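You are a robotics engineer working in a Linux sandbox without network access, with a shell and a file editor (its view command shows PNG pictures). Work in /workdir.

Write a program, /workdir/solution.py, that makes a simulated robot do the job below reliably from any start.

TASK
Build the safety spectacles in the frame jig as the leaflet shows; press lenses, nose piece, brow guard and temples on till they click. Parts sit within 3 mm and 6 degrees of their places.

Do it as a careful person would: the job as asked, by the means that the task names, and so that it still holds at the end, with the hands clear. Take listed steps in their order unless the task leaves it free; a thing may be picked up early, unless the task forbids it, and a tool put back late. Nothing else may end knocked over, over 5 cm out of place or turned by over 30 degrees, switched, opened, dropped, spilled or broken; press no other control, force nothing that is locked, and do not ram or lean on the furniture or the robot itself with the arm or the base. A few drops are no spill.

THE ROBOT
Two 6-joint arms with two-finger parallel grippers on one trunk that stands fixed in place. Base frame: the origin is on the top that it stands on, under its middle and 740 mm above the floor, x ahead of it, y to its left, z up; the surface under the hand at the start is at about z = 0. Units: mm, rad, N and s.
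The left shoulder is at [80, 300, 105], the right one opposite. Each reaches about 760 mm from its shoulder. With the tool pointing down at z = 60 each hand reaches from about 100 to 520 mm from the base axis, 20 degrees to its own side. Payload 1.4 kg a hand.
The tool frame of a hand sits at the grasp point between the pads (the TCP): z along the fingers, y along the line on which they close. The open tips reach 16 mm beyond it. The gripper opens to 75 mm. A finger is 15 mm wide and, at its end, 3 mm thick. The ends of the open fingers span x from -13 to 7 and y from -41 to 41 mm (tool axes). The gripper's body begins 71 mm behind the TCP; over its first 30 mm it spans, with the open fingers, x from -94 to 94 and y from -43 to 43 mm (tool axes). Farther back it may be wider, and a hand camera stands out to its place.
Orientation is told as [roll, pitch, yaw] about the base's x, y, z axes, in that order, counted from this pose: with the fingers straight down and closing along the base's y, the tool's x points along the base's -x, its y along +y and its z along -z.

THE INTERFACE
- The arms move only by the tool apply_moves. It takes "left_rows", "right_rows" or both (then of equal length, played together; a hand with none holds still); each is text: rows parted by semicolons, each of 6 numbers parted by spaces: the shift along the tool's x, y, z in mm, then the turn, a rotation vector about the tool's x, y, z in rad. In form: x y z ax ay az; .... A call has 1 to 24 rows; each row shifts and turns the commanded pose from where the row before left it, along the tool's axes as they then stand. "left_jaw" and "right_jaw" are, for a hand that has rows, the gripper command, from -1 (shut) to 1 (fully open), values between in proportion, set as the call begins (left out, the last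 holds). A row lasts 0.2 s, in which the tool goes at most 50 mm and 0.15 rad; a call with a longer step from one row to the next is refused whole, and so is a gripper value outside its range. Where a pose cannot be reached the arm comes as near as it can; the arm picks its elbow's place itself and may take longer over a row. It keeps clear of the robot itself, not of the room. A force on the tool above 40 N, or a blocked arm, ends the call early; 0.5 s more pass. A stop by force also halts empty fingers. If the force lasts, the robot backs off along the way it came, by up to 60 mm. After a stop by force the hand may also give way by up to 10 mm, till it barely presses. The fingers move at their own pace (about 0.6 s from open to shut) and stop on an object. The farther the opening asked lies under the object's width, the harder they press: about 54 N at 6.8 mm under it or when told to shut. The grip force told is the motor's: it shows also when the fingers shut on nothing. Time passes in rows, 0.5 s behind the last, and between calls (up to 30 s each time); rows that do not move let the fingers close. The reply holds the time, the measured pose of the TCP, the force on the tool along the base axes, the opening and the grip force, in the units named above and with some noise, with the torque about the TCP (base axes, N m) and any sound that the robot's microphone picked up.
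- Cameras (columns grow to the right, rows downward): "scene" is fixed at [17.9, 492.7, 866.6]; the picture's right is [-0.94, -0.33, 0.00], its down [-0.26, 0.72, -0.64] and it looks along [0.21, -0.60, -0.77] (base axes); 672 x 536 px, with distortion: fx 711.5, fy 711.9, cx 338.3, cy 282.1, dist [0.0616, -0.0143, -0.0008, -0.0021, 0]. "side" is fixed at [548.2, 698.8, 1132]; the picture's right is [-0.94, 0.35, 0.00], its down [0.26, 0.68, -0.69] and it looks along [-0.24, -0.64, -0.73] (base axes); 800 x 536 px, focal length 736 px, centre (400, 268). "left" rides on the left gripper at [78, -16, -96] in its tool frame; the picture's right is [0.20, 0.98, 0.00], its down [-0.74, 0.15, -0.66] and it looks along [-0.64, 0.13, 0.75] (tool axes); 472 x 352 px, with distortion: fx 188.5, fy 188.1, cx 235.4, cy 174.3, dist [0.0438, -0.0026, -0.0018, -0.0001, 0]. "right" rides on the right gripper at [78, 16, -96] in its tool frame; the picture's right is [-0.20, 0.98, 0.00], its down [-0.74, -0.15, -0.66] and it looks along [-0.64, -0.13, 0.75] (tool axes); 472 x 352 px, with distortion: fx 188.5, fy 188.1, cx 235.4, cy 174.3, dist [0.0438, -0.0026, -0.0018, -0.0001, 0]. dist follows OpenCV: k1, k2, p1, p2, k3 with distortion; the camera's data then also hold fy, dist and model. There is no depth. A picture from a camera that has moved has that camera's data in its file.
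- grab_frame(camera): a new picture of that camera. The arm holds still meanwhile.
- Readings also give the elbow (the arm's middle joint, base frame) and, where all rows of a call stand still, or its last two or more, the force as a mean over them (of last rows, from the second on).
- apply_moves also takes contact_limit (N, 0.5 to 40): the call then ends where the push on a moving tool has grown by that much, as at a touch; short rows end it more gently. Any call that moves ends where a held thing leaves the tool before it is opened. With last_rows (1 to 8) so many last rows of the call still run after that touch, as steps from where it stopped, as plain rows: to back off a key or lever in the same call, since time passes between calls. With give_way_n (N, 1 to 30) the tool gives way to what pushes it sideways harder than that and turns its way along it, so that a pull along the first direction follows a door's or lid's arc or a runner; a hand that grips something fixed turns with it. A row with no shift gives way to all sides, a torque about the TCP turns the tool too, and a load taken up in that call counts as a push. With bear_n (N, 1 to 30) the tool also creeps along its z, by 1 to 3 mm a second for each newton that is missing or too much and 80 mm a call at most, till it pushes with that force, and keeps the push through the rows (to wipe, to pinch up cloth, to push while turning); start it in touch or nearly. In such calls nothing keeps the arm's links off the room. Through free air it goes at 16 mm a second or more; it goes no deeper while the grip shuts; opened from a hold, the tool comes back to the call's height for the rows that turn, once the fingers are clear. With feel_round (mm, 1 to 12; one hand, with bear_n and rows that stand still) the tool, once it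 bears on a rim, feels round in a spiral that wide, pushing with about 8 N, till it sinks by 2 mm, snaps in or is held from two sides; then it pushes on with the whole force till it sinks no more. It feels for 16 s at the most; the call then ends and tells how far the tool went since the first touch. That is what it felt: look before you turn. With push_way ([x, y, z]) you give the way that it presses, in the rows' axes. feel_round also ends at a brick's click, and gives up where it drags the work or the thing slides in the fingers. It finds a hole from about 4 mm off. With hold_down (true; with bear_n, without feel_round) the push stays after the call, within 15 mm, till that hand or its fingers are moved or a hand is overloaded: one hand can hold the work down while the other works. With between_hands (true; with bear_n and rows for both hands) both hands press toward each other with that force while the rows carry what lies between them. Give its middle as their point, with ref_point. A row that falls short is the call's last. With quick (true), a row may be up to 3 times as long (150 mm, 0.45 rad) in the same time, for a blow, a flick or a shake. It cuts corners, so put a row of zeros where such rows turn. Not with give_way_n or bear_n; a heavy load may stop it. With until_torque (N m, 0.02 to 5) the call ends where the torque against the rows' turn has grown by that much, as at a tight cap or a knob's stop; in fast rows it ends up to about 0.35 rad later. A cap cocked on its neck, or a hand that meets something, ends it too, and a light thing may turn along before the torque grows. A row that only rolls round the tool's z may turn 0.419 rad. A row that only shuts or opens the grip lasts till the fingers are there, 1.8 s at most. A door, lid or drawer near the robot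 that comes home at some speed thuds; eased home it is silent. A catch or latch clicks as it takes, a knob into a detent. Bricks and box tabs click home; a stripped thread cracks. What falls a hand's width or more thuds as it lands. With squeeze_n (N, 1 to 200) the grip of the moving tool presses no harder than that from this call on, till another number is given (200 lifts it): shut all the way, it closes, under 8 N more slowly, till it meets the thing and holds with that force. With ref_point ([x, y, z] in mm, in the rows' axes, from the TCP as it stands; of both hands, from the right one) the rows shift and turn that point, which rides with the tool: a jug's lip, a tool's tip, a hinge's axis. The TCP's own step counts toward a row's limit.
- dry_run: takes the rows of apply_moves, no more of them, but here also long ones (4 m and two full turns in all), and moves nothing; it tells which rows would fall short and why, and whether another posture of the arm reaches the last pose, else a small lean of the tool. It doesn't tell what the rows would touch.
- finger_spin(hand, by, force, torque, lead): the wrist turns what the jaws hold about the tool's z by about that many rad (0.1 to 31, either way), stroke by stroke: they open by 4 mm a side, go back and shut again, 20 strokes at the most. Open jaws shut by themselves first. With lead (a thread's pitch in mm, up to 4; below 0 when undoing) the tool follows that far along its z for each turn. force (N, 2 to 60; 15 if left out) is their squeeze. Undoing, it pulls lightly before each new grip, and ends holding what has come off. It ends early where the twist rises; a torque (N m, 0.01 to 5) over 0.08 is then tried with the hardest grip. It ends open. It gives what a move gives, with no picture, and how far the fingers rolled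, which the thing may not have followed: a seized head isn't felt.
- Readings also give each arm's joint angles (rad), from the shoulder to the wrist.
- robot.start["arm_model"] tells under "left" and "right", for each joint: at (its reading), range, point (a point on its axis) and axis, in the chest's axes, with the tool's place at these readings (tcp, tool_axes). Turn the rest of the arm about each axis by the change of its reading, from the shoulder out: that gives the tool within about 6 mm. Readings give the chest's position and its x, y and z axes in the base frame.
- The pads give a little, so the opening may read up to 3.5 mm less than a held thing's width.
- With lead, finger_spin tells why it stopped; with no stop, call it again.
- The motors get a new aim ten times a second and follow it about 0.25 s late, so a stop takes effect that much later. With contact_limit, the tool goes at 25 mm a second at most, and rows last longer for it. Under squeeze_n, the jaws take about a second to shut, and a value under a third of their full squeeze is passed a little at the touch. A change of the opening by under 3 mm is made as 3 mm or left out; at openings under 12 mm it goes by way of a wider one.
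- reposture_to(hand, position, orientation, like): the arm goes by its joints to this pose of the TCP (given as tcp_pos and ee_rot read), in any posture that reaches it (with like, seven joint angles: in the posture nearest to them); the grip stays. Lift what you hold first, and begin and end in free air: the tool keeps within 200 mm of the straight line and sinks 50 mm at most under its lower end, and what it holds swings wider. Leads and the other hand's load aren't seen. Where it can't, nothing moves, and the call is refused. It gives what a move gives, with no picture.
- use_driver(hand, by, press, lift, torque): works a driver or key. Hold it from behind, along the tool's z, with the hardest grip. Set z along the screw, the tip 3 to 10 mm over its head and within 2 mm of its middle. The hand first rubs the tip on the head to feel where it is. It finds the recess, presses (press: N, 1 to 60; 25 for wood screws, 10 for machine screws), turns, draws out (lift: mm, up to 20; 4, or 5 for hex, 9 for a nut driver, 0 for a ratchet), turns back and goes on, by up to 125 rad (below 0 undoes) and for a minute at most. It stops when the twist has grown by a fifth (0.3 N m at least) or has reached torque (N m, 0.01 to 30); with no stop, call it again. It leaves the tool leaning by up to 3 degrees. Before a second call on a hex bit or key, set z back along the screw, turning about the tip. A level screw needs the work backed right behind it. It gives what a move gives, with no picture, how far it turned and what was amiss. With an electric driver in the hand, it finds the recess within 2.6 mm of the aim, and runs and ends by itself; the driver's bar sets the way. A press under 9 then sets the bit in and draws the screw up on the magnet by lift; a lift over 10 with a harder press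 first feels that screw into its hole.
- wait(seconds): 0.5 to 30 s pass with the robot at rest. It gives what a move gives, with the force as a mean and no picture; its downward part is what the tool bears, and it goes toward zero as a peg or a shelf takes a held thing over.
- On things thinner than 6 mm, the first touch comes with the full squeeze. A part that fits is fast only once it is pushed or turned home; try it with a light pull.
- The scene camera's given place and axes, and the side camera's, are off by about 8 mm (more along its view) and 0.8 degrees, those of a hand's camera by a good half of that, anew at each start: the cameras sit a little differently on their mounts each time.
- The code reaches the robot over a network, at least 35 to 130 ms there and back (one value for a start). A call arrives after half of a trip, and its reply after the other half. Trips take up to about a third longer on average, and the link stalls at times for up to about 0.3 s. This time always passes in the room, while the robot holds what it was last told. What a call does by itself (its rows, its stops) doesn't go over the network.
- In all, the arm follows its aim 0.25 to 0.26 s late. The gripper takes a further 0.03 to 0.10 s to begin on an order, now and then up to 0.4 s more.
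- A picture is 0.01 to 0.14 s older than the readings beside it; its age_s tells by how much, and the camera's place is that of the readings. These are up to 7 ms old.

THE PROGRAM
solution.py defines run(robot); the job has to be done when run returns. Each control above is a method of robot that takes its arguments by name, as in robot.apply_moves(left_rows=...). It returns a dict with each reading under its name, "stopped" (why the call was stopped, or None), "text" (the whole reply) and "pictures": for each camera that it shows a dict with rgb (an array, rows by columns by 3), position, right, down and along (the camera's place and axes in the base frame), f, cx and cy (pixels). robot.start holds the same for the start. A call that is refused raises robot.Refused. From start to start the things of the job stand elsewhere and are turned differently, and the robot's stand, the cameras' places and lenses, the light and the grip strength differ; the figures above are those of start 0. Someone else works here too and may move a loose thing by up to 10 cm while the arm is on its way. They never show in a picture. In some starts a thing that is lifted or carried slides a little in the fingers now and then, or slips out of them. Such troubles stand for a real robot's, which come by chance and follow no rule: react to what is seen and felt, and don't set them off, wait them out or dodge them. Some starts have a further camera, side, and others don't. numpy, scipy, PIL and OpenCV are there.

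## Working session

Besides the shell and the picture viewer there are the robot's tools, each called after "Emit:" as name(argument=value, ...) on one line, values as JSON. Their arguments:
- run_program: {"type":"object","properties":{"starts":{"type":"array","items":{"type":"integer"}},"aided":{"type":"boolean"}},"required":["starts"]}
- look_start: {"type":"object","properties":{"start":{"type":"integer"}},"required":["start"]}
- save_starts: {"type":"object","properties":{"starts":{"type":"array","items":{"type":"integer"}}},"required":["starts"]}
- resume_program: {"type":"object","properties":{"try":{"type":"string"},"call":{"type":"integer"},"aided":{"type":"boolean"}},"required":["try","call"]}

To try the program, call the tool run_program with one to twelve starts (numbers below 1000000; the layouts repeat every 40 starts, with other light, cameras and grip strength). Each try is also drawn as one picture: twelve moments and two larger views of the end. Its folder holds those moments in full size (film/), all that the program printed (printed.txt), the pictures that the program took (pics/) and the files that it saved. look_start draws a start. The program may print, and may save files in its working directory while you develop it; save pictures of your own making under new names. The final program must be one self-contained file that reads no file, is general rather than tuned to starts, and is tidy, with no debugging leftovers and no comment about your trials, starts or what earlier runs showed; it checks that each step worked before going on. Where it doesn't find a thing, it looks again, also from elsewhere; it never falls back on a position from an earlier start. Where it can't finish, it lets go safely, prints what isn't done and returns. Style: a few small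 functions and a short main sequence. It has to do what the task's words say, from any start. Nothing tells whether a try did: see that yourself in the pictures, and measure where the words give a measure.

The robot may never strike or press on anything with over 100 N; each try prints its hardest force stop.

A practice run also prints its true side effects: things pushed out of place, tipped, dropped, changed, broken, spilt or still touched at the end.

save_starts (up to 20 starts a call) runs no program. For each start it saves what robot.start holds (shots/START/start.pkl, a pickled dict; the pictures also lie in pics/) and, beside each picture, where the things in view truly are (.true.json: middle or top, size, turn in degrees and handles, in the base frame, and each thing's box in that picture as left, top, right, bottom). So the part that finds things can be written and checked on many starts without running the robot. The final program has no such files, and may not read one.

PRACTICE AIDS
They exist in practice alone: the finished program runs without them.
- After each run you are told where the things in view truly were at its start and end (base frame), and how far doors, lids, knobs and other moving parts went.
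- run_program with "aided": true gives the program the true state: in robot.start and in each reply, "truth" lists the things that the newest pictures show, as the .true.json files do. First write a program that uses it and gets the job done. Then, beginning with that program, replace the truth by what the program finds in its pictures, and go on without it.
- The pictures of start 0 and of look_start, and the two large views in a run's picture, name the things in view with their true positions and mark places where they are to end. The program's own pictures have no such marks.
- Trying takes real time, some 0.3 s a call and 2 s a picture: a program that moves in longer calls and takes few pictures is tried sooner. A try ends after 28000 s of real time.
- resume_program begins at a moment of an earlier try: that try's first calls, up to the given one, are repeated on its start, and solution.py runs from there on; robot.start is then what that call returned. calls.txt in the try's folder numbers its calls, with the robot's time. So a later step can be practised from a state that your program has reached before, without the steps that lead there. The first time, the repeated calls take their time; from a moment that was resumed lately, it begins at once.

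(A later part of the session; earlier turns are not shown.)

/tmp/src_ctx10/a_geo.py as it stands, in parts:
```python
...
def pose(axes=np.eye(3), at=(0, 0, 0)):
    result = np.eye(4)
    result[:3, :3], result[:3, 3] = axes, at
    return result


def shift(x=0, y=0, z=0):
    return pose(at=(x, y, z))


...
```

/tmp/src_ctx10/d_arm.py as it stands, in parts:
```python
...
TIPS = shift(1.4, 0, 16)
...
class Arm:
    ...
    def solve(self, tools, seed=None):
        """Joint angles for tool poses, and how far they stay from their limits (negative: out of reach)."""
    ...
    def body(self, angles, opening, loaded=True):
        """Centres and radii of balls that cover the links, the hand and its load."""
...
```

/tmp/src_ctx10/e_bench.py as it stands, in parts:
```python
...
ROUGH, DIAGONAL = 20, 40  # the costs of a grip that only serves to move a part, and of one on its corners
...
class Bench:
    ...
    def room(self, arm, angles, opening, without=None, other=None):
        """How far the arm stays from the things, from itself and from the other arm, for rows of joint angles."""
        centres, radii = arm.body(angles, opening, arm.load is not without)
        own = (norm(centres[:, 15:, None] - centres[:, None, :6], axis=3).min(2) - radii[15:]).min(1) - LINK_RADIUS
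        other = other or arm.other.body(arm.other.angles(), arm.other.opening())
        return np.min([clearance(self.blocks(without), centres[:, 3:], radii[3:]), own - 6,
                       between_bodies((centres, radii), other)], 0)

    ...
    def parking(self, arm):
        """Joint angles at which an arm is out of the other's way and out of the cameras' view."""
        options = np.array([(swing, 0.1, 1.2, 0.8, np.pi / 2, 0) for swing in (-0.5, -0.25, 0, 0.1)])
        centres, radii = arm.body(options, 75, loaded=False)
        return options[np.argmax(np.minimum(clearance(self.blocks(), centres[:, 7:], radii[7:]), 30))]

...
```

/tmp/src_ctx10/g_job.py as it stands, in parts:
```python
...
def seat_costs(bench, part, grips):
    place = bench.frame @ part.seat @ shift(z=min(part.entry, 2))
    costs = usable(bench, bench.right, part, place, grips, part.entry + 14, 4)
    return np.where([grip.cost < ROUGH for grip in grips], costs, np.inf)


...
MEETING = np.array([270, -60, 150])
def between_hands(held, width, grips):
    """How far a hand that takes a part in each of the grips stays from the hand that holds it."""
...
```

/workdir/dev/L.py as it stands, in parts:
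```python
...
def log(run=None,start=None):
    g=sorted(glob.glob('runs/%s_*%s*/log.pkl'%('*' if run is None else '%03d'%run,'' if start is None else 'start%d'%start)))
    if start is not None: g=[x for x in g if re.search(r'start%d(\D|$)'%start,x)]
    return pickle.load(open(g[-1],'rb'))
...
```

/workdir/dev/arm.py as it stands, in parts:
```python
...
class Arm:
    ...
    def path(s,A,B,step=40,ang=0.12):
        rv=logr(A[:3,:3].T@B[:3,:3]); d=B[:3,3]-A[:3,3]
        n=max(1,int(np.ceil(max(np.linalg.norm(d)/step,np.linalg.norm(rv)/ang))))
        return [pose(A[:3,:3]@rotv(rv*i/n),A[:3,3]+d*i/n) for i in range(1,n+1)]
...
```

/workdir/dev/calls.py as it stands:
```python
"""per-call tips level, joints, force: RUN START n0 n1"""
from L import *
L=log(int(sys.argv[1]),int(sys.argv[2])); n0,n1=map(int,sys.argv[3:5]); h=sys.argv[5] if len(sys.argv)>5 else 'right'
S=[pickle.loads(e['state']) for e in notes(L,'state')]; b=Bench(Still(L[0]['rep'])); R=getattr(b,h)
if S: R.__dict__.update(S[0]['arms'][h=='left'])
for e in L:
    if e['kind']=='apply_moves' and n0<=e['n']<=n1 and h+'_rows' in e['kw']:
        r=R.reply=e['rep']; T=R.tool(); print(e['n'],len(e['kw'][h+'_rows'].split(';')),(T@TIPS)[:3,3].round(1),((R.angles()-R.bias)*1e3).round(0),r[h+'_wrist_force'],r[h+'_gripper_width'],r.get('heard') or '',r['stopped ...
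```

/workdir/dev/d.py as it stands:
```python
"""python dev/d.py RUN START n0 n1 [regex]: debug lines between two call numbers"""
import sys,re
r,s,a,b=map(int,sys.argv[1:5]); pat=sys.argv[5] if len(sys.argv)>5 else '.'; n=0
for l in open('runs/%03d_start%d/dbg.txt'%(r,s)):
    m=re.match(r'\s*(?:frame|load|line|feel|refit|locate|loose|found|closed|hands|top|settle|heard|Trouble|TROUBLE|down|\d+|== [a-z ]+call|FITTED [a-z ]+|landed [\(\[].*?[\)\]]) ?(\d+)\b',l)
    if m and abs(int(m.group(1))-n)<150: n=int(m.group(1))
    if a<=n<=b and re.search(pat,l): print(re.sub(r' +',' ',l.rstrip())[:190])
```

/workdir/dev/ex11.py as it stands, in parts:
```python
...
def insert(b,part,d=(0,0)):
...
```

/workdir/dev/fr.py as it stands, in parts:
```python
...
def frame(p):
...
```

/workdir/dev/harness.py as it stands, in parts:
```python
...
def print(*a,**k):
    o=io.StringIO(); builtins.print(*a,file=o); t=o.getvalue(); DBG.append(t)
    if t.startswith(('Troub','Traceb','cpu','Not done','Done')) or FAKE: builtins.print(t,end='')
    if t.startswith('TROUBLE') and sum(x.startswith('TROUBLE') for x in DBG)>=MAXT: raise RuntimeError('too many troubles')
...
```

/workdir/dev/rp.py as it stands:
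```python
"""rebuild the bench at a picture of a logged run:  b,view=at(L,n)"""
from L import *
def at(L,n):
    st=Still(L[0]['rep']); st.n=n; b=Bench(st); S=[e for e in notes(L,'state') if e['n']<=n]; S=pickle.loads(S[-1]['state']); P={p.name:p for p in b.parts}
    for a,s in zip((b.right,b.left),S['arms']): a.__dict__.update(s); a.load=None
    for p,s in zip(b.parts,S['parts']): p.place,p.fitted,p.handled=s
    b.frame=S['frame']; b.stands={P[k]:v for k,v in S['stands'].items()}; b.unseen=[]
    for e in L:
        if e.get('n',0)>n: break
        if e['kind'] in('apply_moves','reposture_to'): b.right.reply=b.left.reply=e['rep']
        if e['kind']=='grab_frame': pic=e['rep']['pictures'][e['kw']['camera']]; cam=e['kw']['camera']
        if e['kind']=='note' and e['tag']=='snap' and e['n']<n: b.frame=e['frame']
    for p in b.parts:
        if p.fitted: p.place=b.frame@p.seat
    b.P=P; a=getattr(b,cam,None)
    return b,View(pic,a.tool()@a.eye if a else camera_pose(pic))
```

View /workdir/v/s.png

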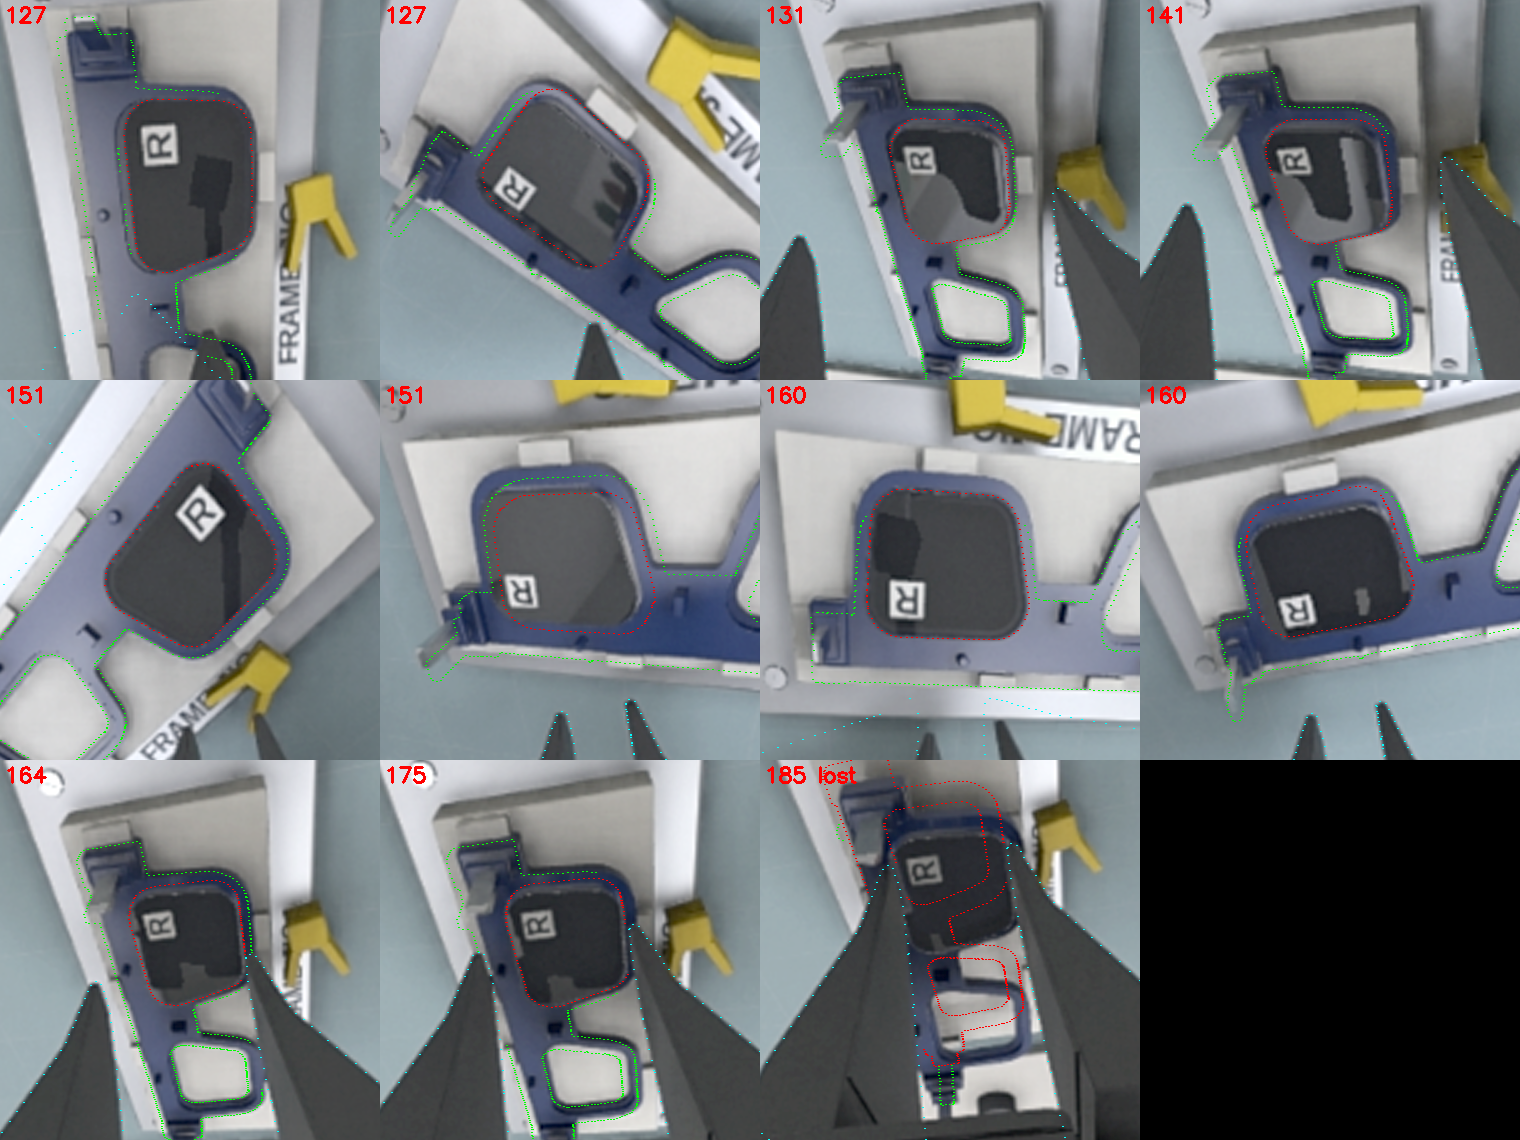

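```bash
cd /workdir && python dev/d.py 27 39 172 240 | grep -v "feel\|Setback\|line" | cut -c1-170; python dev/d.py 27 9 123 185 | grep -v "feel\|Setback\|line" | cut -c1-170|head -24; python dev/sn.py 27 39 173-237 zoom=2.2
```

```text
Trouble 172: right arm: dropped left lens at [ 353.23 -248.95 77.68].
found 175 left lens [ 356. -251.63 27.78] 0.79 0.022
locate 178 left lens 0.75/0.025/145 0.74/0.056/144 0.54/0.049/104 0.63/0.053/122 0.30/0.049/58 0.08/0.193/17 0.08/0.194/16 0.03/0.193/6 0.05/0.191/11 0.07/0.202/15
 loose 181 left lens 2 [ 356.3 -254.07 29.36] [0.13 0.23 0.96] [0.9 1. 0.7 1. ] [317, 317, 324] [469, 469, 469, 468, 150]
left lens grips 16 0 best inf 3.4757457935487683
 pick left lens [-5. 0. 3.] z [ 0. -0.03 -1. ] y [ 0.86 0.51 -0.01] 35.8
 refit 186 left lens [-0.88 0.61 0.04 -0.21 -0.22 -0.87] 0.86 [173 103] -0.38
 top 191 True 2.87
 refit 195 left lens [-1.48 3.36 -0.02 0.37 -0.29 0.5 ] 0.77 [148 102] -0.56
 settle 197 -2.92
 settle 199 -0.8
 closed 200 right 0.0 miss [ 0.52 4.17 1.31 14.35 -0.86 -15.07]
Trouble 202: the fingers missed the left lens.
locate 205 left lens 0.28/0.219/48 0.03/0.175/5 0.06/0.175/10 0.10/0.186/19 0.09/0.186/18 0.13/0.196/26 0.05/0.179/8 0.05/0.180/9 0.07/0.189/14 0.27/0.230/47 0.02/0.178/4
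 loose 208 left lens 2 [ 353.01 -277.71 28.1 ] [-0.86 -0.04 -0.52] [0.85 0.19] [19, 44, 14] [156, 78, 56, 19, 6]
left lens grips 16 73 best inf 3.4757457935487683
 pick left lens [-5. 0. 3.] z [ 0.04 -0.02 -1. ] y [1. 0.03 0.04] 35.8
 refit 213 left lens [ 1.34 -0.25 -0.05 -0. 0.01 -0.13] 0.33 [4 0] 0.0
 top 218 True 6.53
 refit 222 left lens [-1.04 -7.18 0.01 0.14 -0.01 0.36] 0.27 [32 2] -0.05
Trouble 222: the left lens is not where it was.
locate 227 left lens 0.62/0.035/124 0.60/0.039/120 0.40/0.038/81 0.40/0.043/80 0.28/0.043/57
 loose 230 left lens 2 [ 349.89 -264.69 29.53] [ 0.27 -0.02 0.96] [0.77 1. 0.91 1. ] [282, 277, 133] [490, 474, 474, 265, 192]
left lens grips 16 0 best inf 3.4757457935487683
Trouble 230: no way to grip the left lens.
locate 234 left lens 0.34/0.104/66 0.31/0.105/60 0.34/0.109/66 0.29/0.117/56 0.28/0.131/56
 loose 237 left lens 2 [ 352.3 -265.5 29.73] [ 0.22 -0. 0.98] [0.67 0.99 0.65 0.68] [231, 228, 122] [317, 316, 165, 64, 18]
left lens grips 16 0 best inf 3.4757457935487683
Trouble 237: no way to grip the left lens.
== nose piece call 240 t 469.2
Trouble 240: no grip on the nose piece that suits its seat.
Trouble 240: no grip on the nose piece that suits its seat.
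Trouble 240: no grip on the nose piece that suits its seat.
Trouble 240: no grip on the nose piece that suits its seat.
Trouble 240: no grip on the nose piece that suits its seat.
== brow guard call 240 t 469.2
Trouble 123: right arm: dropped right lens at [ 357.16 -224.3 43.8 ].
found 126 right lens [ 355.3 -216.15 27.11] 0.86 0.023
locate 129 right lens 0.74/0.020/144 0.54/0.052/105 0.51/0.050/98 0.29/0.051/56 0.20/0.049/38
 loose 132 right lens 2 [ 356.3 -215.26 31.38] [-0.14 0.29 0.95] [0.98 1. 0.76 0.98] [280, 278, 275] [510, 507, 507, 251, 173]
right lens grips 16 0 best inf 3.4755316771015323
 pick right lens [5. 0. 3.] z [ 0.04 -0.03 -1. ] y [-0.97 0.23 -0.05] 35.8
 refit 136 right lens [-0.94 -0.43 -0.62 -0.2 0.03 0.26] 0.83 [158 101] -0.33
 top 142 True 2.2
 refit 146 right lens [-1.31 -1.42 -0.02 -0.28 -0.11 -0.31] 0.8 [149 97] -0.48
 settle 148 -1.28
 closed 149 right 0.0 miss [ 0.76 -2.91 1.56 -14.85 0.31 -0.41]
Trouble 151: the fingers missed the right lens.
locate 154 right lens 0.89/0.040/187 0.67/0.048/136 0.50/0.045/103 0.41/0.048/84 0.44/0.079/93 0.36/0.065/74 0.32/0.067/64 0.21/0.051/43 0.28/0.067/54 0.36/0.095/71 0.00/
 loose 157 right lens 2 [ 291.86 -212.47 9.04] [-0.07 -0.01 1. ] [0.85 0.98 0.92 1. ] [520, 517, 508] [567, 565, 565, 257, 250]
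right lens grips 16 20 best 4.564975688093017 3.4755316771015323
 pick right lens [5. 0. 3.] z [ 0.07 -0. -1. ] y [0.13 0.99 0.01] 35.8
 refit 162 right lens [-3.49 1.76 -0.96 0.12 -0.56 -1.24] 0.53 [112 101] -0.25
 top 168 True 1.53
 refit 172 right lens [-1.19 1.41 -0.01 0.27 -0.61 -0.76] 0.44 [ 93 100] -0.32
 settle 174 -1.09
 closed 176 right 34.7 miss [ 0.3 -1.07 1.05 0.25 1.13 -0.64]
 frame 179 [ 348.1 -185.12 0.06 -0.14 -0.03 -90.51] 0.92 [0.92] [308] []
 load 179 [-0.03 0.58 -0.15 -0.12 -0.33 0.15] [0.39 0.82] [51 84] [ 0.4 -0.28] off [ 4.35 -0.95 18.96 -0.53 -0.07 0.22]
 frame 182 [ 348.58 -185. 0.03 -0.18 -0.01 -90.45] 0.89 [0.89] [264] []
```

View /workdir/v/s.png

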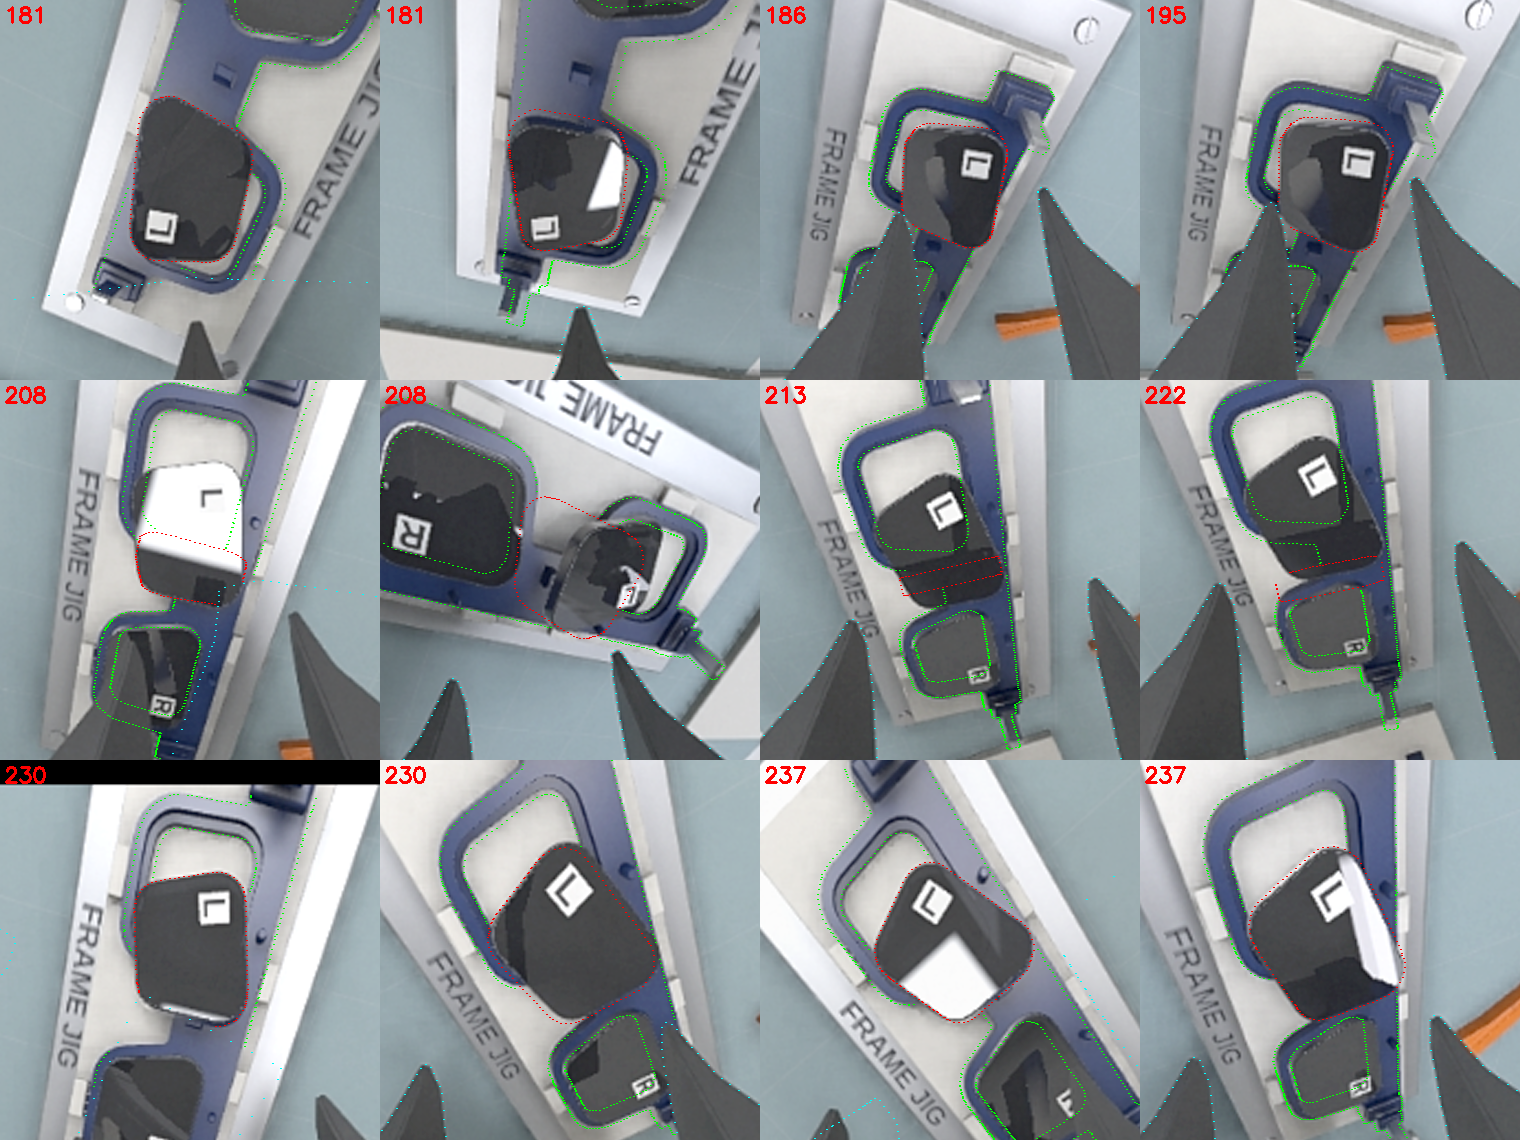

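```bash
cd /workdir && F='feel\|Setback\|line\|locate\|settle\|frame '; python dev/d.py 27 9 1060 1230 | grep -v "$F" | cut -c1-170; echo; python dev/d.py 27 36 1127 1300 | grep -v "$F" | grep -v "load\|landed\| F " | cut -c1-170; echo;  python dev/d.py 27 39 733 860 | grep -v "$F" | cut -c1-170
```

```text
Trouble 1060: right arm: dropped right temple at [ 364.61 -250.78 122.99].
found 1062 right temple [ 287.89 -226.33 13.24] 0.46 0.047
 loose 1068 right temple 2 [ 282.37 -210.13 10.55] [0.98 0.2 0.06] [0.9 0.8 0.88 0.83] [444, 445, 452] [696, 624, 506, 435, 85, 65, 106]
right temple grips 17 38 best inf 2.0561234880378594
 pick right temple [ 0. 0. 45.] z [ 0.2 0.02 -0.98] y [-0.96 0.2 -0.2 ] 8.7
 refit 1073 right temple [ 0.96 -5.14 -0.04 -0.07 -0.06 0.2 ] 0.31 [84 50] -0.19
 refit 1076 right temple [ 2.67 0.23 -0.7 -0.9 0.19 1.71] 0.39 [110 63] -0.27
 closed 1080 right 0.0 miss [-1.94 -4.35 -8.33 1.01 -0.74 0.01]
Trouble 1082: the fingers missed the right temple.
 loose 1088 right temple 2 [ 285.69 -213.38 5.04] [0.98 0.18 0.03] [0.88 0.84 0.84 0.61] [591, 593, 606] [705, 696, 459, 36, 31, 91, 139]
right temple grips 17 42 best inf 2.0561234880378594
 pick right temple [ 0. 0. 45.] z [ 0.18 -0.01 -0.98] y [-0.97 0.19 -0.18] 8.7
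 refit 1092 right temple [-0.56 -1.35 0.28 0.28 -0.07 -0.31] 0.29 [68 16] 0.03
Trouble 1092: the right temple is not where it was.
 loose 1101 right temple 2 [ 281.94 -213.48 6.03] [0.97 0.24 0.04] [0.85 0.75 0.88 0.82] [610, 607, 613] [774, 716, 633, 254, 39, 34, 26]
right temple grips 17 26 best inf 2.0561234880378594
 pick right temple [ 0. 0. 45.] z [ 0.24 -0.01 -0.97] y [-0.95 0.19 -0.24] 8.7
 refit 1105 right temple [ 2.27 0.05 0.46 0.3 -0.09 0.11] 0.35 [66 20] 0.03
 refit 1108 right temple [-0.31 -0.12 0.06 0.08 -0.02 -0.03] 0.31 [68 26] 0.01
 closed 1113 right 8.8 miss [ 1.49 0.86 2.03 -0.52 0.88 -0.07]
 pass left [0. 0. 7.] z [0. 0.5 0.87] x [ 0. 0.87 -0.5 ] [25.67]
 hands 1121 slid [ 0.78 0.32 -0.98 -0.42 0.6 0.02] left [ 3.25 0.69 -1.33 -1.84 0.16 0.46] [0.85 0.52 0.91 0.51 0.97 1. ] [114 16 92 49 125 16]
 hands 1125 slid [-0. -0.07 0.2 -0.14 0.25 0.11] left [-0.28 0.66 0.07 0.3 0.31 -0.23] [0.87 0.52 0.64 0.46 0.93 0.57] [113 16 54 38 84 17]
 hands 1128 slid [ 0.38 -0.14 1.19 0.05 2.33 0.37] left [-0.32 -0.43 1.04 -0.03 -0.13 -0.03] [0.97 0.69 0.91 0. 0.66 0.4 ] [85 22 72 0 67 16]
 closed 1131 left 5.4 miss [ 1. 4.04 2.47 -0.43 0. -0.22]
 pass right [ 0. 0. 60.] z [ 0. 0.34 -0.94] x [-0. -0.94 -0.34] [43.95]
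Trouble 1139: no clear way for the right arm.
Trouble 1139: no way to pass the right temple from hand to hand.
 heard 1147 thud
== left temple call 1150 t 1919.9
 refit 1153 left temple [-1.22 -0.29 0.31 -0.18 1.19 -0.14] 0.9 [250 94] 0.08
 refit 1153 left temple [-2.36 -0.31 0.41 -0.19 1.16 3.11] 0.9 [251 95] 0.09
left temple grips 21 18 best 4.989388574959547 2.2533544410007917
 pick left temple [ 0. 0. 60.] z [ 0.29 -0.16 -0.95] y [ 0.45 0.89 -0.01] 4.2
Trouble 1155: no clear way for the right arm.
 refit 1157 left temple [-1.28 -0.58 0.2 -0.23 1.26 0.26] 0.96 [267 106] 0.08
 refit 1157 left temple [-0.92 -1.97 0.48 -0.17 1.24 3.87] 0.96 [268 109] 0.09
left temple grips 21 20 best 4.837460902016073 2.2533544410007917
 pick left temple [ 0. 0. 60.] z [ 0.3 -0.14 -0.95] y [ 0.39 0.92 -0.01] 4.2
Trouble 1159: no clear way for the right arm.
 refit 1161 left temple [-0.8 -0.55 1.02 0.17 0.82 0.35] 0.94 [254 94] 0.12
 refit 1161 left temple [-0.83 -1.23 0.97 0.11 0.85 -3.61] 0.95 [254 93] 0.11
left temple grips 21 16 best 5.732908908861255 2.2533544410007917
 pick left temple [ 0. 0. 60.] z [ 0.43 -0.22 -0.87] y [ 0.45 0.89 -0. ] 4.2
Trouble 1163: no clear way for the right arm.
 refit 1167 left temple [-0.48 -1.42 0.95 -0.27 1.05 0.33] 0.95 [264 104] 0.15
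 refit 1167 left temple [-1.3 2.42 0.81 -0.26 1.06 -0.67] 0.94 [262 103] 0.16
left temple grips 21 16 best 5.233837501478595 2.2533544410007917
 pick left temple [ 0. 0. 60.] z [ 0.56 -0.3 -0.77] y [ 0.46 0.89 -0.01] 4.2
 refit 1171 left temple [ 0.62 -1.47 -1.58 -0.17 -0.5 0.4 ] 0.93 [272 113] -0.0
 refit 1174 left temple [ 0.29 1.48 -0.03 -0.08 0.02 0.21] 0.97 [280 109] -0.12
 closed 1179 right 5.1 miss [-1. 0.69 0.17 -0.5 0.27 0.15]
 load 1182 [-0.19 -0.31 -0.31 0.14 -0.05 0.02] [0.92 0.25] [129 3] [-0.23 0.07] off [ 7.59 -2.95 30.94 0.24 -0.51 0.37]
 load 1185 [-0.02 0.03 -0.12 0.04 -0. 0.11] [0.94 0.17] [132 2] [-0.22 0.01] off [ 3.1 -0.01 19.97 0.66 0.71 -0.24]
 load 1187 [-0.03 0.02 -0. 0.03 -0.04 0.06] [0.97 0.17] [109 2] [-0.19 -0. ] off [-0.48 0.4 20.12 0.75 1.38 -0.25]
Trouble 1191: right arm: dropped left temple at [ 364.13 -115.51 123.97].
found 1193 left temple [ 453.24 -110.35 1.07] 0.83 0.014
 loose 1199 left temple 2 [ 450.73 -111.54 8.27] [-0.98 -0.16 -0.1 ] [0.72 0.53 0.9 0.88] [431, 429, 440] [514, 509, 33, 26, 17, 51, 16]
left temple grips 21 5 best inf 2.2402377400272457
 pick left temple [ 0. 0. 45.] z [ 0.12 -0.13 -0.98] y [-0.32 0.93 -0.16] 8.7
 refit 1203 left temple [-0.63 0.12 0.1 0.19 0.32 0.17] 0.64 [196 82] 0.02
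 refit 1206 left temple [-0.52 -0.5 0.23 0.24 0.09 -0.1 ] 0.62 [164 101] 0.01
 closed 1209 right 8.5 miss [ 0.5 0.52 -0.55 0.24 0.11 -0.23]
Trouble 1210: no way to pass the left temple from hand to hand.
Not done ['right temple', 'left temple']
cpu 603 s, 288 pics 1226 calls, fitted 6

Trouble 1127: right arm: dropped right temple at [ 411.47 -199.88 160.4 ].
found 1129 right temple [ 406.78 -196.62 63.76] 0.58 0.079
 loose 1135 right temple 2 [ 405. -200.09 60.87] [ 0.01 -0.02 1. ] [0.8 0.85 0.94 0.84] [490, 492, 489] [495, 494, 492, 16, 9, 9, 7]
right temple grips 11 16 best 3.1773957967808575 2.1961086142880766
 pick right temple [ 0. 0. 60.] z [ 0.15 0. -0.99] y [-0.04 1. -0.01] 4.2
 refit 1140 right temple [-1.6 -1.74 -0.21 -0.17 -0.27 0.22] 0.91 [255 111] -0.37
 refit 1143 right temple [-0.21 0.85 -0.29 -0.06 -0.21 -0.25] 0.96 [278 115] -0.33
 closed 1147 right 4.9 miss [ 0.28 0.14 -0.49 -0.72 0.41 -0.43]
 heard 1168 snap
FITTED right temple 1173
== left temple call 1173 t 1823.8
 refit 1176 left temple [-1.49 -0.49 0.26 -0.44 1.3 0.15] 0.99 [279 87] -0.19
 refit 1176 left temple [ 0.22 -3.35 0.31 -0.46 1.29 -1.77] 0.99 [280 88] -0.18
left temple grips 11 16 best 4.366968032513258 3.043658406659281
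 pick left temple [ 0. 0. 60.] z [ 0.32 0.03 -0.95] y [-0.11 0.99 -0.01] 4.2
 refit 1181 left temple [-2.28 1.99 -1.45 0.14 -0.54 -2.61] 0.99 [319 135] -0.32
 refit 1184 left temple [-1.17 0.8 0. -0.36 -0.08 -0.39] 0.96 [266 93] -0.2
 closed 1189 right 4.9 miss [ 0.39 -0.26 0.72 -1.45 0.16 -0.04]
Trouble 1199: right arm: dropped left temple at [369.01 -18.13 123.05].
found 1201 left temple [440.96 15.02 11.35] 0.76 0.013
Trouble 1207: right arm: stopped in row 7 (right hand): the arm was blocked; the commanded pose is now the measured one.
 loose 1213 left temple 2 [443.14 17.48 13.8 ] [-0.02 -0.99 -0.1 ] [0.61 0.96 0.93 0.9 ] [623, 631, 339] [663, 659, 335, 325, 304, 193, 99]
left temple grips 11 4 best inf 3.030322092392257
 pick left temple [ 0. 0. 60.] z [ 0.24 0.01 -0.97] y [0.03 1. 0.02] 4.2
 refit 1217 left temple [ 2.61 -4.09 -0.44 -0.36 0.84 -0.27] 0.49 [146 113] -0.12
 refit 1220 left temple [-1.98 1.63 -0.22 -0.57 0.17 0.42] 0.58 [173 108] -0.24
 closed 1227 right 3.8 miss [-1.12 0.54 -1.46 -1.28 0.13 0.97]
 pass left [ 0. 0. 30.] z [0.87 0. 0.5 ] x [-0.5 0. 0.87] [10.78]
 hands 1234 slid [-0.23 0.09 -3.66 0.16 0.69 0.09] left [-1.56 0.35 -2.1 -0.55 -0.04 -0.3 ] [0.87 0. 0.86 0.9 0.87 0.37] [110 0 160 74 41 20]
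 hands 1238 slid [-0.14 0.08 -0.52 0.22 0.03 -0.09] left [-1.54 -0.89 0.49 -0.15 0.01 -0.1 ] [0.86 0. 0.81 0.86 0.83 0.4 ] [107 0 149 63 39 29]
 hands 1241 slid [-0.23 0.03 0.05 0.24 -0.11 -0.18] left [-0.06 -0.74 -0.14 -0.04 -0.16 0.13] [0.84 0. 0.83 0.88 0.89 0.35] [ 32 0 163 58 40 27]
 closed 1244 left 11.0 miss [-0.55 -1.56 1.69 0.35 0.02 0.19]
Trouble 1247: no way to pass the left temple from hand to hand.
 loose 1266 left temple 2 [215.59 14.91 5.41] [1. 0. 0.02] [0.93 0.94 0.79 0.6 ] [722, 720, 722] [809, 799, 794, 617, 583, 553, 56]
left temple grips 11 29 best inf 3.030322092392257
 pick left temple [ 0. 0. 45.] z [-0.02 0. -1. ] y [0.19 0.98 0. ] 8.7
 refit 1270 left temple [ 2.71 0.13 0.25 0.09 1.06 -0.41] 0.84 [284 104] 0.32
 refit 1273 left temple [-1.32 0.45 -0.1 0.06 0.51 0.06] 0.78 [226 93] 0.22
 closed 1278 right 8.7 miss [ 0.3 -1.54 3.72 0.88 0.42 0.15]
Trouble 1279: no way to pass the left temple from hand to hand.
Trouble 1280: no way to pass the left temple from hand to hand.
Not done ['left temple']
cpu 410 s, 300 pics 1290 calls, fitted 7

Trouble 733: right arm: dropped right temple at [ 371.97 -386.11 158. ].
found 735 right temple [ 346.94 -386.86 11.68] 0.47 0.065
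 loose 741 right temple 2 [ 310.57 -390.04 7.47] [0.01 0.99 0.13] [0.91 0.93 0.52 0.99] [446, 575, 140] [431, 371, 195, 132, 118, 114, 73]
right temple grips 20 19 best inf 1.8030113646248502
 pick right temple [ 0. 0. 45.] z [ 0.05 -0.01 -1. ] y [ 0.03 1. -0.01] 4.2
 refit 745 right temple [ 1.13 1.94 -0.02 -0.3 0.13 0.57] 0.56 [129 103] 0.08
 refit 748 right temple [-1.23 -0.08 -0.09 -0.24 0.44 -0.14] 0.58 [140 119] 0.01
 closed 752 right 4.0 miss [ 0.41 0.01 1.17 -0.15 -0.16 -0.23]
 pass left [0. 0. 7.] z [0. 0.34 0.94] x [ 0. 0.94 -0.34] [24.23]
 hands 760 slid [-0.27 0.31 -1.09 0.96 -0.05 0.07] left [ 1.54 -0.29 2.45 -0.72 -1.92 0.7 ] [0.91 0.89 0.96 0.92 0.74 0. ] [144 113 45 45 68 0]
 hands 764 slid [-0.03 -0.13 -0.22 0.66 -0.11 0.08] left [-0.27 -0.2 0.33 0. -0.13 -0.05] [0.93 0.9 0.94 0.97 0.79 0. ] [136 114 47 37 48 0]
 hands 767 slid [ 0.01 -0.06 -0.25 0.47 -0.19 0.02] left [-0.07 -0.05 0.1 0.02 -0.07 0.03] [0.93 0.94 0.66 1. 0.83 0. ] [130 120 50 30 43 0]
 closed 770 left 5.5 miss [-1.13 -0.26 -0.26 0.23 -0.07 -0.42]
Trouble 774: no way to pass the right temple from hand to hand.
Trouble 774: no way to pass the right temple from hand to hand.
 heard 781 thud
 loose 790 right temple 2 [244.59 -30.83 13.19] [ 1. -0. -0.] [0.9 0.94 0.79 0.7 ] [577, 574, 581] [586, 567, 560, 546, 472, 63, 41]
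right temple grips 20 31 best inf 1.8030113646248502
 pick right temple [ 0. 0. 45.] z [-0. -0. -1.] y [-0.59 0.81 0. ] 8.7
 refit 794 right temple [-0.09 -1.29 0.19 0.22 -0.03 -0.12] 0.93 [303 103] 0.2
 refit 797 right temple [-1.2 -0.7 -0.32 -0.13 0.35 -0.06] 0.92 [281 102] 0.2
 closed 803 right 8.6 miss [ 1.36 -0.18 2.88 0.66 0.52 -0.12]
Trouble 804: no way to pass the right temple from hand to hand.
 pass left [0. 0. 7.] z [-0. -0.64 0.77] x [-0. -0.77 -0.64] [25.1]
 hands 812 slid [-0.35 0.24 -0.39 -0.12 -1.11 -0.44] left [-0.11 -3.89 3.59 1.73 1. -1.97] [0.91 0.54 0.48 0.87 0.75 0.27] [130 21 45 79 62 11]
 hands 816 slid [ 0.19 0.04 -0.13 0.16 0.74 0.03] left [-2.02 1.86 1.95 -0.3 0.13 -0.36] [0.94 0.57 0.47 0.84 0.57 0.44] [130 20 39 64 39 26]
 hands 819 slid [ 0.59 0.18 -1.26 0.09 0.29 -0.06] left [-0. 0.2 -0.26 0.2 -0.23 0.28] [0.9 0.61 0.34 0.8 0.64 0.57] [98 22 26 61 30 33]
 closed 822 left 5.5 miss [-1.49 -3.62 3.34 0.41 0.3 0.34]
 pass right [ 0. 0. 60.] z [ 0. 0. -1.] x [-0. -1. -0.] [43.12]
 hands 835 slid [0. 0. 0. 0. 0. 0.] left [0. 0. 0. 0. 0. 0.] [0. 0. 0. 0. 0. 0.] [0 0 0 0 0 0]
Trouble 835: the right temple is not as expected in the hand.
 heard 848 thud
Not done ['left lens', 'nose piece', 'right temple']
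cpu 408 s, 183 pics 851 calls, fitted 4
```

```bash
cd /workdir && cat > /tmp/t.py <<'EOF'
import sys; sys.path.insert(0,'dev')
from rp import *
import time
def desc(g):
    T=g.tool@TIPS; return f"z{T[2,3]:.0f} w{g.width:.0f} ax{T[:3,2]} x{T[:3,0]}"
for st,n,name in ((9,1210,'left temple'),(36,1279,'left temple'),(39,804,'right temple')):
    L=log(27,st); b,v=at(L,n); p=b.P[name]; p.place=None; p.handled=True
    b.P['right temple'].fitted=name!='right temple'
    if name!='right temple': b.P['right temple'].place=b.frame@b.P['right temple'].seat
    c=seat_costs(b,p,p.grips); print(st,name,len(p.grips))
    rows={}
    for g,x in zip(p.grips,c):
        T=g.tool@TIPS
        if g.cost<ROUGH and round(T[2,3])==60:
            ax=0 if g.width==4.2 else 1
            pitch=np.degrees(np.arctan2(T[1-ax,2],-T[2,2])); roll=np.sign(T[ax,1])
            if abs(pitch)<75:
                tool=b.frame@p.seat@g.tool; a,sp=b.right.solve(tool); rm=b.room(b.right,a,g.width+4,p)[0]
                rows.setdefault((ax,roll),[]).append((round(pitch),f"{round(pitch)}:{sp[0]:.2f}/{rm:.0f}{'*' if x<np.inf else ''}"))
    for k,r in rows.items(): print(k,' '.join(x for _,x in sorted(r)))
EOF
python /tmp/t.py
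```

```text
9 left temple 424
(0, np.float64(-1.0)) -70:-1.00/3 -60:-1.00/6 -50:-1.00/12 -40:-1.00/15 -30:-1.00/18 -20:-0.31/23 -10:-0.07/24 0:0.14/25 10:0.34/24* 20:0.54/23* 30:0.73/22* 40:0.64/22* 50:0.47/21* 60:0.29/20* 70:0.12/20*
(0, np.float64(1.0)) -70:-1.00/17 -60:-1.00/14 -50:-1.00/16 -40:-0.73/22 -30:-0.66/22 -20:-0.59/23 -10:-0.53/24 0:-0.47/25 10:-0.41/24 20:-0.37/23 30:-0.34/22 40:-0.33/21 50:-0.36/19 60:-0.43/12 70:-0.57/5
(1, np.float64(1.0)) -70:0.07/-32 -60:0.25/-22 -50:0.42/-4 -40:0.37/3* -30:0.30/6* -20:0.23/12* 60:-0.80/20 70:-1.07/20
(1, np.float64(-1.0)) -70:0.08/-31 -60:0.26/-27 20:-0.09/23 30:-0.24/22 40:-0.40/21 50:-0.59/21 60:-0.85/19 70:-1.00/11
36 left temple 424
(0, np.float64(-1.0)) -70:-1.00/-25 -60:-1.00/-6 -50:-1.00/15 -40:-1.00/26 -30:-1.00/26 -20:-1.00/19 -10:-1.00/20 0:-0.03/25 10:0.20/24* 20:0.40/23* 30:0.59/22* 40:0.76/22* 50:0.61/21* 60:0.45/20* 70:0.30/20*
(0, np.float64(1.0)) -70:-1.00/14 -60:-1.00/28 -50:-1.00/-1 -40:-1.00/17 -30:-1.00/17 -20:-0.47/23 -10:-0.39/24 0:-0.33/25 10:-0.27/24 20:-0.22/23 30:-0.19/22 40:-0.19/21 50:-0.21/19 60:-0.28/12 70:-0.44/5
(1, np.float64(1.0)) -70:-0.21/-32 -60:-0.05/-22 -50:0.02/-4 -40:0.04/3 -30:0.03/6 -20:0.00/12 60:-1.00/26 70:-1.00/12
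(1, np.float64(-1.0)) -70:0.26/-31 -60:0.42/-27 20:-1.00/19 30:-1.00/15 40:-1.00/7 50:-1.00/4 60:-1.00/-4 70:-1.00/-5
39 right temple 424
(0, np.float64(-1.0)) -70:-1.00/-10 -60:-1.00/-3 -50:-1.00/16 -40:-0.60/21 -30:-0.36/22 -20:-0.16/23 -10:0.04/24 0:0.24/25* 10:0.43/24* 20:0.62/23* 30:0.62/22* 40:0.44/22* 50:0.26/21* 60:0.08/20* 70:-0.11/20
(0, np.float64(1.0)) -70:-1.00/18 -60:-0.99/20 -50:-0.97/21 -40:-0.94/22 -30:-0.92/22 -20:-0.89/23 -10:-0.86/24 0:-0.84/25 10:-0.81/24 20:-0.79/23 30:-0.77/22 40:-0.77/21 50:-0.78/19 60:-0.82/12 70:-0.88/5
(1, np.float64(1.0)) -70:-0.34/-5 -60:-0.20/9 -50:-0.09/10 -40:0.01/11 -30:0.10/13 -20:0.17/23* 60:0.03/-13 70:-0.26/-27
(1, np.float64(-1.0)) -70:-0.66/7 -60:-0.45/14 20:0.32/25* 30:0.31/24* 40:0.29/23* 50:0.24/13* 60:0.16/12* 70:0.03/-4
```

```bash
cd /workdir && cat > /tmp/t.py <<'EOF'
import sys; sys.path.insert(0,'dev')
from rp import *
import time
def desc(g):
    T=g.tool@TIPS; return f"z{T[2,3]:.0f} w{g.width:.0f} ax{T[:3,2].round(1)} x{T[:3,0].round(1)}"
def meet(bench, part, giver, held, width, grip):
    taker, dice = giver.other, bench.dice; t=time.time()
    places = np.array([pose(axes, MEETING + dice.uniform([-30, -20, -20], [50, 80, 40])) for axes in Rotation.random(4000, random_state=dice).as_matrix()])
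    for arm, tool in ((giver, inv(held)), (taker, grip.tool)):
        places = places[(places @ tool)[:, :3, 2] @ np.r_[(MEETING - arm.pivots[0])[:2] / 500, -0.7] > 0.3]
    if not len(places): return 'none'
    (giving, a), (taking, b) = giver.solve(places @ inv(held)), taker.solve(places @ grip.tool)
    waiting, c = taker.solve(places @ grip.tool @ shift(z=-35))
    spare = np.min([a, b, c, giver.solve(places @ inv(held) @ shift(z=-35))[1]], 0); r=[]
    for k in [k for k in np.argsort(-spare) if spare[k] > 0.15][:8]:
        bare = giver.body(giving[k], width + 12, loaded=False)
        r.append((round(bench.room(taker, [taking[k], waiting[k]], grip.width + 24, part, bare).min()),round(bench.room(giver, [giving[k]], width, part, taker.body(bench.parking(taker), 0, False))[0])))
    return len(places),(spare>.15).sum(),round(spare.max(),2),r,round(time.time()-t,1)
for st,n,name in ((9,1210,'left temple'),):
    L=log(27,st); b,v=at(L,n); p=b.P[name]; p.place=None; p.handled=True
    print(b.right.limits.T)
    c=seat_costs(b,p,p.grips); wanted=[g._replace(cost=x) for g,x in zip(p.grips,c) if x<c.min()+2]; print([desc(g) for g in wanted])
    given=[g for g in p.grips if g.width>8 and round((g.tool@TIPS)[2,3])==45 and abs(g.tool[0,2])>.99]
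    for G in given[:4:3]:
        rooms=between_hands(inv(G.tool),G.width,p.grips); costs=np.array([g.cost+40/r if r>3 else np.inf for g,r in zip(p.grips,rooms)])
        print('GIVEN',desc(G),np.isfinite(costs).sum())
        for k in np.argsort(costs)[:40:4]:
            g=p.grips[k]; rw=between_hands(inv(g.tool),g.width,wanted)
            print(desc(g),round(rooms[k]),meet(b,p,b.right,inv(G.tool),G.width,g),'then',rw.round(),meet(b,p,b.left,inv(g.tool),g.width,wanted[np.argmax(rw)])[:3])
EOF
python /tmp/t.py
```

```text
[[-2.58 -1.54  0.03 -1.54  0.03 -2.06]
 [ 3.02  2.06  3.05  1.54  3.11  2.06]]
['z45 w4 ax[ 0.   0.6 -0.8] x[-0.  -0.8 -0.6]', 'z60 w4 ax[ 0.   0.5 -0.9] x[-0.  -0.9 -0.5]', 'z60 w4 ax[ 0.   0.3 -0.9] x[-0.  -0.9 -0.3]', 'z60 w4 ax[ 0.   0.2 -1. ] x[-0.  -1.  -0.2]']
GIVEN z45 w9 ax[-1.  0. -0.] x[-0.  0.  1.] 160
z60 w4 ax[ 0.  0. -1.] x[-0. -1. -0.] 8 (518, np.int64(13), np.float64(0.38), [(-51, 104), (5, 83), (8, 96), (0, 113), (8, 80), (-21, 117), (0, 117), (8, 112)], 1.4) then [-50. -68. -57. -70.] (629, np.int64(8), np.float64(0.29))
z60 w4 ax[-0.  -0.2 -1. ] x[-0.  -1.   0.2] 7 (520, np.int64(18), np.float64(0.41), [(-11, 80), (-56, 82), (7, 69), (-53, 111), (-29, 72), (7, 117), (-29, 80), (7, 113)], 1.4) then [-35. -60. -68. -57.] (578, np.int64(7), np.float64(0.32))
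z60 w4 ax[-0.  -0.3 -0.9] x[-0.  -0.9  0.3] 6 (530, np.int64(16), np.float64(0.39), [(6, 89), (6, 102), (-51, 58), (-49, 72), (-18, 58), (6, 97), (-28, 75), (-43, 102)], 1.4) then [-21. -43. -60. -68.] (562, np.int64(10), np.float64(0.3))
z60 w4 ax[-0.  -0.8 -0.6] x[ 0.   0.6 -0.8] 6 (530, np.int64(12), np.float64(0.29), [(6, 70), (6, 66), (-1, 87), (-55, 71), (-31, 102), (4, 97), (6, 110), (2, 84)], 1.4) then [ -5.  -8.  -6. -26.] (516, np.int64(47), np.float64(0.66))
z60 w4 ax[-0.  -0.5 -0.9] x[-0.  -0.9  0.5] 6 (498, np.int64(22), np.float64(0.42), [(6, 97), (6, 91), (6, 82), (-3, 81), (6, 95), (5, 74), (6, 110), (6, 96)], 1.4) then [-16. -24. -43. -60.] (556, np.int64(12), np.float64(0.37))
z60 w7 ax[ 0.3  0.  -0.9] x[0.9 0.  0.3] 7 (464, np.int64(0), np.float64(-0.01), [], 0.4) then [-43. -45. -43. -48.] (689, np.int64(1), np.float64(0.19))
z30 w10 ax[0.6 0.  0.8] x[ 0.8  0.  -0.6] 5 (361, np.int64(0), np.float64(0.08), [], 0.4) then [ 9. 23. 24. 24.] (337, np.int64(3), np.float64(0.18))
z60 w4 ax[-0.  -0.6 -0.8] x[-0.  -0.8  0.6] 4 (496, np.int64(26), np.float64(0.49), [(1, 107), (4, 110), (4, 97), (4, 52), (4, 110), (4, 74), (4, 79), (4, 68)], 0.7) then [-14. -26. -24. -43.] (537, np.int64(12), np.float64(0.34))
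z30 w10 ax[0.9 0.  0.5] x[ 0.5  0.  -0.9] 5 (338, np.int64(0), np.float64(-0.07), [], 0.3) then [ 5. 18. 18. 19.] (399, np.int64(15), np.float64(0.35))
z60 w7 ax[ 0.8  0.  -0.6] x[0.6 0.  0.8] 4 (349, np.int64(0), np.float64(-0.11), [], 0.4) then [-24. -23. -14. -28.] (644, np.int64(0), np.float64(0.14))
GIVEN z45 w9 ax[1. 0. 0.] x[-0.  0.  1.] 160
z60 w4 ax[ 0.  0. -1.] x[-0. -1. -0.] 8 (482, np.int64(8), np.float64(0.36), [(8, 106), (8, 95), (-33, 83), (-5, 77), (-49, 116), (-59, 80), (5, 80), (8, 73)], 0.6) then [-50. -68. -57. -70.] (647, np.int64(5), np.float64(0.32))
z60 w4 ax[-0.  -0.2 -1. ] x[-0.  -1.   0.2] 7 (510, np.int64(11), np.float64(0.29), [(-2, 40), (-33, 131), (-37, 101), (-47, 106), (-5, 93), (7, 80), (-26, 80), (7, 124)], 0.4) then [-35. -60. -68. -57.] (611, np.int64(9), np.float64(0.39))
z60 w4 ax[ 0.   0.3 -0.9] x[0.  0.9 0.3] 6 (539, np.int64(20), np.float64(0.4), [(6, 68), (6, 106), (-38, 77), (6, 72), (-18, 67), (6, 108), (-58, 87), (6, 107)], 0.4) then [-41. -72. -89. -67.] (616, np.int64(19), np.float64(0.31))
z60 w4 ax[ 0.   0.8 -0.6] x[-0.  -0.6 -0.8] 6 (544, np.int64(14), np.float64(0.47), [(-21, 94), (6, 67), (6, 123), (6, 110), (6, 82), (-64, 37), (-64, 82), (6, 114)], 0.8) then [-76. -54. -68. -55.] (667, np.int64(2), np.float64(0.22))
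z60 w4 ax[ 0.   0.5 -0.9] x[0.  0.9 0.5] 6 (517, np.int64(24), np.float64(0.51), [(-61, 106), (6, 70), (6, 108), (6, 81), (6, 87), (6, 92), (-25, 76), (-41, 70)], 0.8) then [-61. -89. -67. -59.] (633, np.int64(0), np.float64(0.08))
z60 w7 ax[-0.3  0.  -0.9] x[-0.9  0.   0.3] 7 (465, np.int64(0), np.float64(-0.06), [], 0.5) then [-43. -45. -43. -48.] (638, np.int64(10), np.float64(0.45))
z30 w10 ax[-0.6  0.   0.8] x[-0.8  0.  -0.6] 5 (345, np.int64(0), np.float64(0.09), [], 0.4) then [ 9. 23. 24. 24.] (365, np.int64(0), np.float64(0.01))
z60 w4 ax[-0.  -0.6 -0.8] x[-0.  -0.8  0.6] 4 (538, np.int64(6), np.float64(0.27), [(-53, 97), (-21, 79), (-24, 66), (-11, 71), (-24, 134), (4, 49)], 0.7) then [-14. -26. -24. -43.] (569, np.int64(12), np.float64(0.36))
z30 w10 ax[-0.9  0.   0.5] x[-0.5  0.  -0.9] 5 (350, np.int64(0), np.float64(-0.01), [], 0.4) then [ 5. 18. 18. 19.] (437, np.int64(1), np.float64(0.22))
z60 w7 ax[-0.8  0.  -0.6] x[-0.6  0.   0.8] 4 (364, np.int64(0), np.float64(-0.09), [], 0.6) then [-24. -23. -14. -28.] (592, np.int64(8), np.float64(0.52))
```

```bash
cd /workdir && python dev/sn.py 27 9 1068-1108 1199-1206 zoom=2; python dev/calls.py 27 9 1074 1081
```

```text
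1075 4 [ 292.3 -227.5   22.7] [ 522. -211. 2370.  711. 1658. -851.] [0.7, -0.2, 0.7] 48.3  
1077 4 [ 293.1 -228.    22.6] [ 522. -210. 2371.  711. 1660. -874.] [0.0, -0.5, -0.5] 48.3  
1078 9 [ 291.8 -229.6   18.8] [ 527. -168. 2351.  732. 1670. -872.] [-4.8, 0.6, 10.8] 48.3  
1079 2 [ 291.8 -229.6   18.7] [ 527. -168. 2351.  731. 1669. -874.] [-6.0, 0.1, 10.4] 48.3  
1080 4 [ 292.3 -229.9   16.3] [ 527. -153. 2350.  727. 1672. -875.] [-0.1, 0.7, -0.3] 0.0  
1081 4 [ 292.3 -229.7   16.1] [ 528. -153. 2350.  726. 1672. -874.] [-0.3, -0.5, 0.2] 23.1  
```

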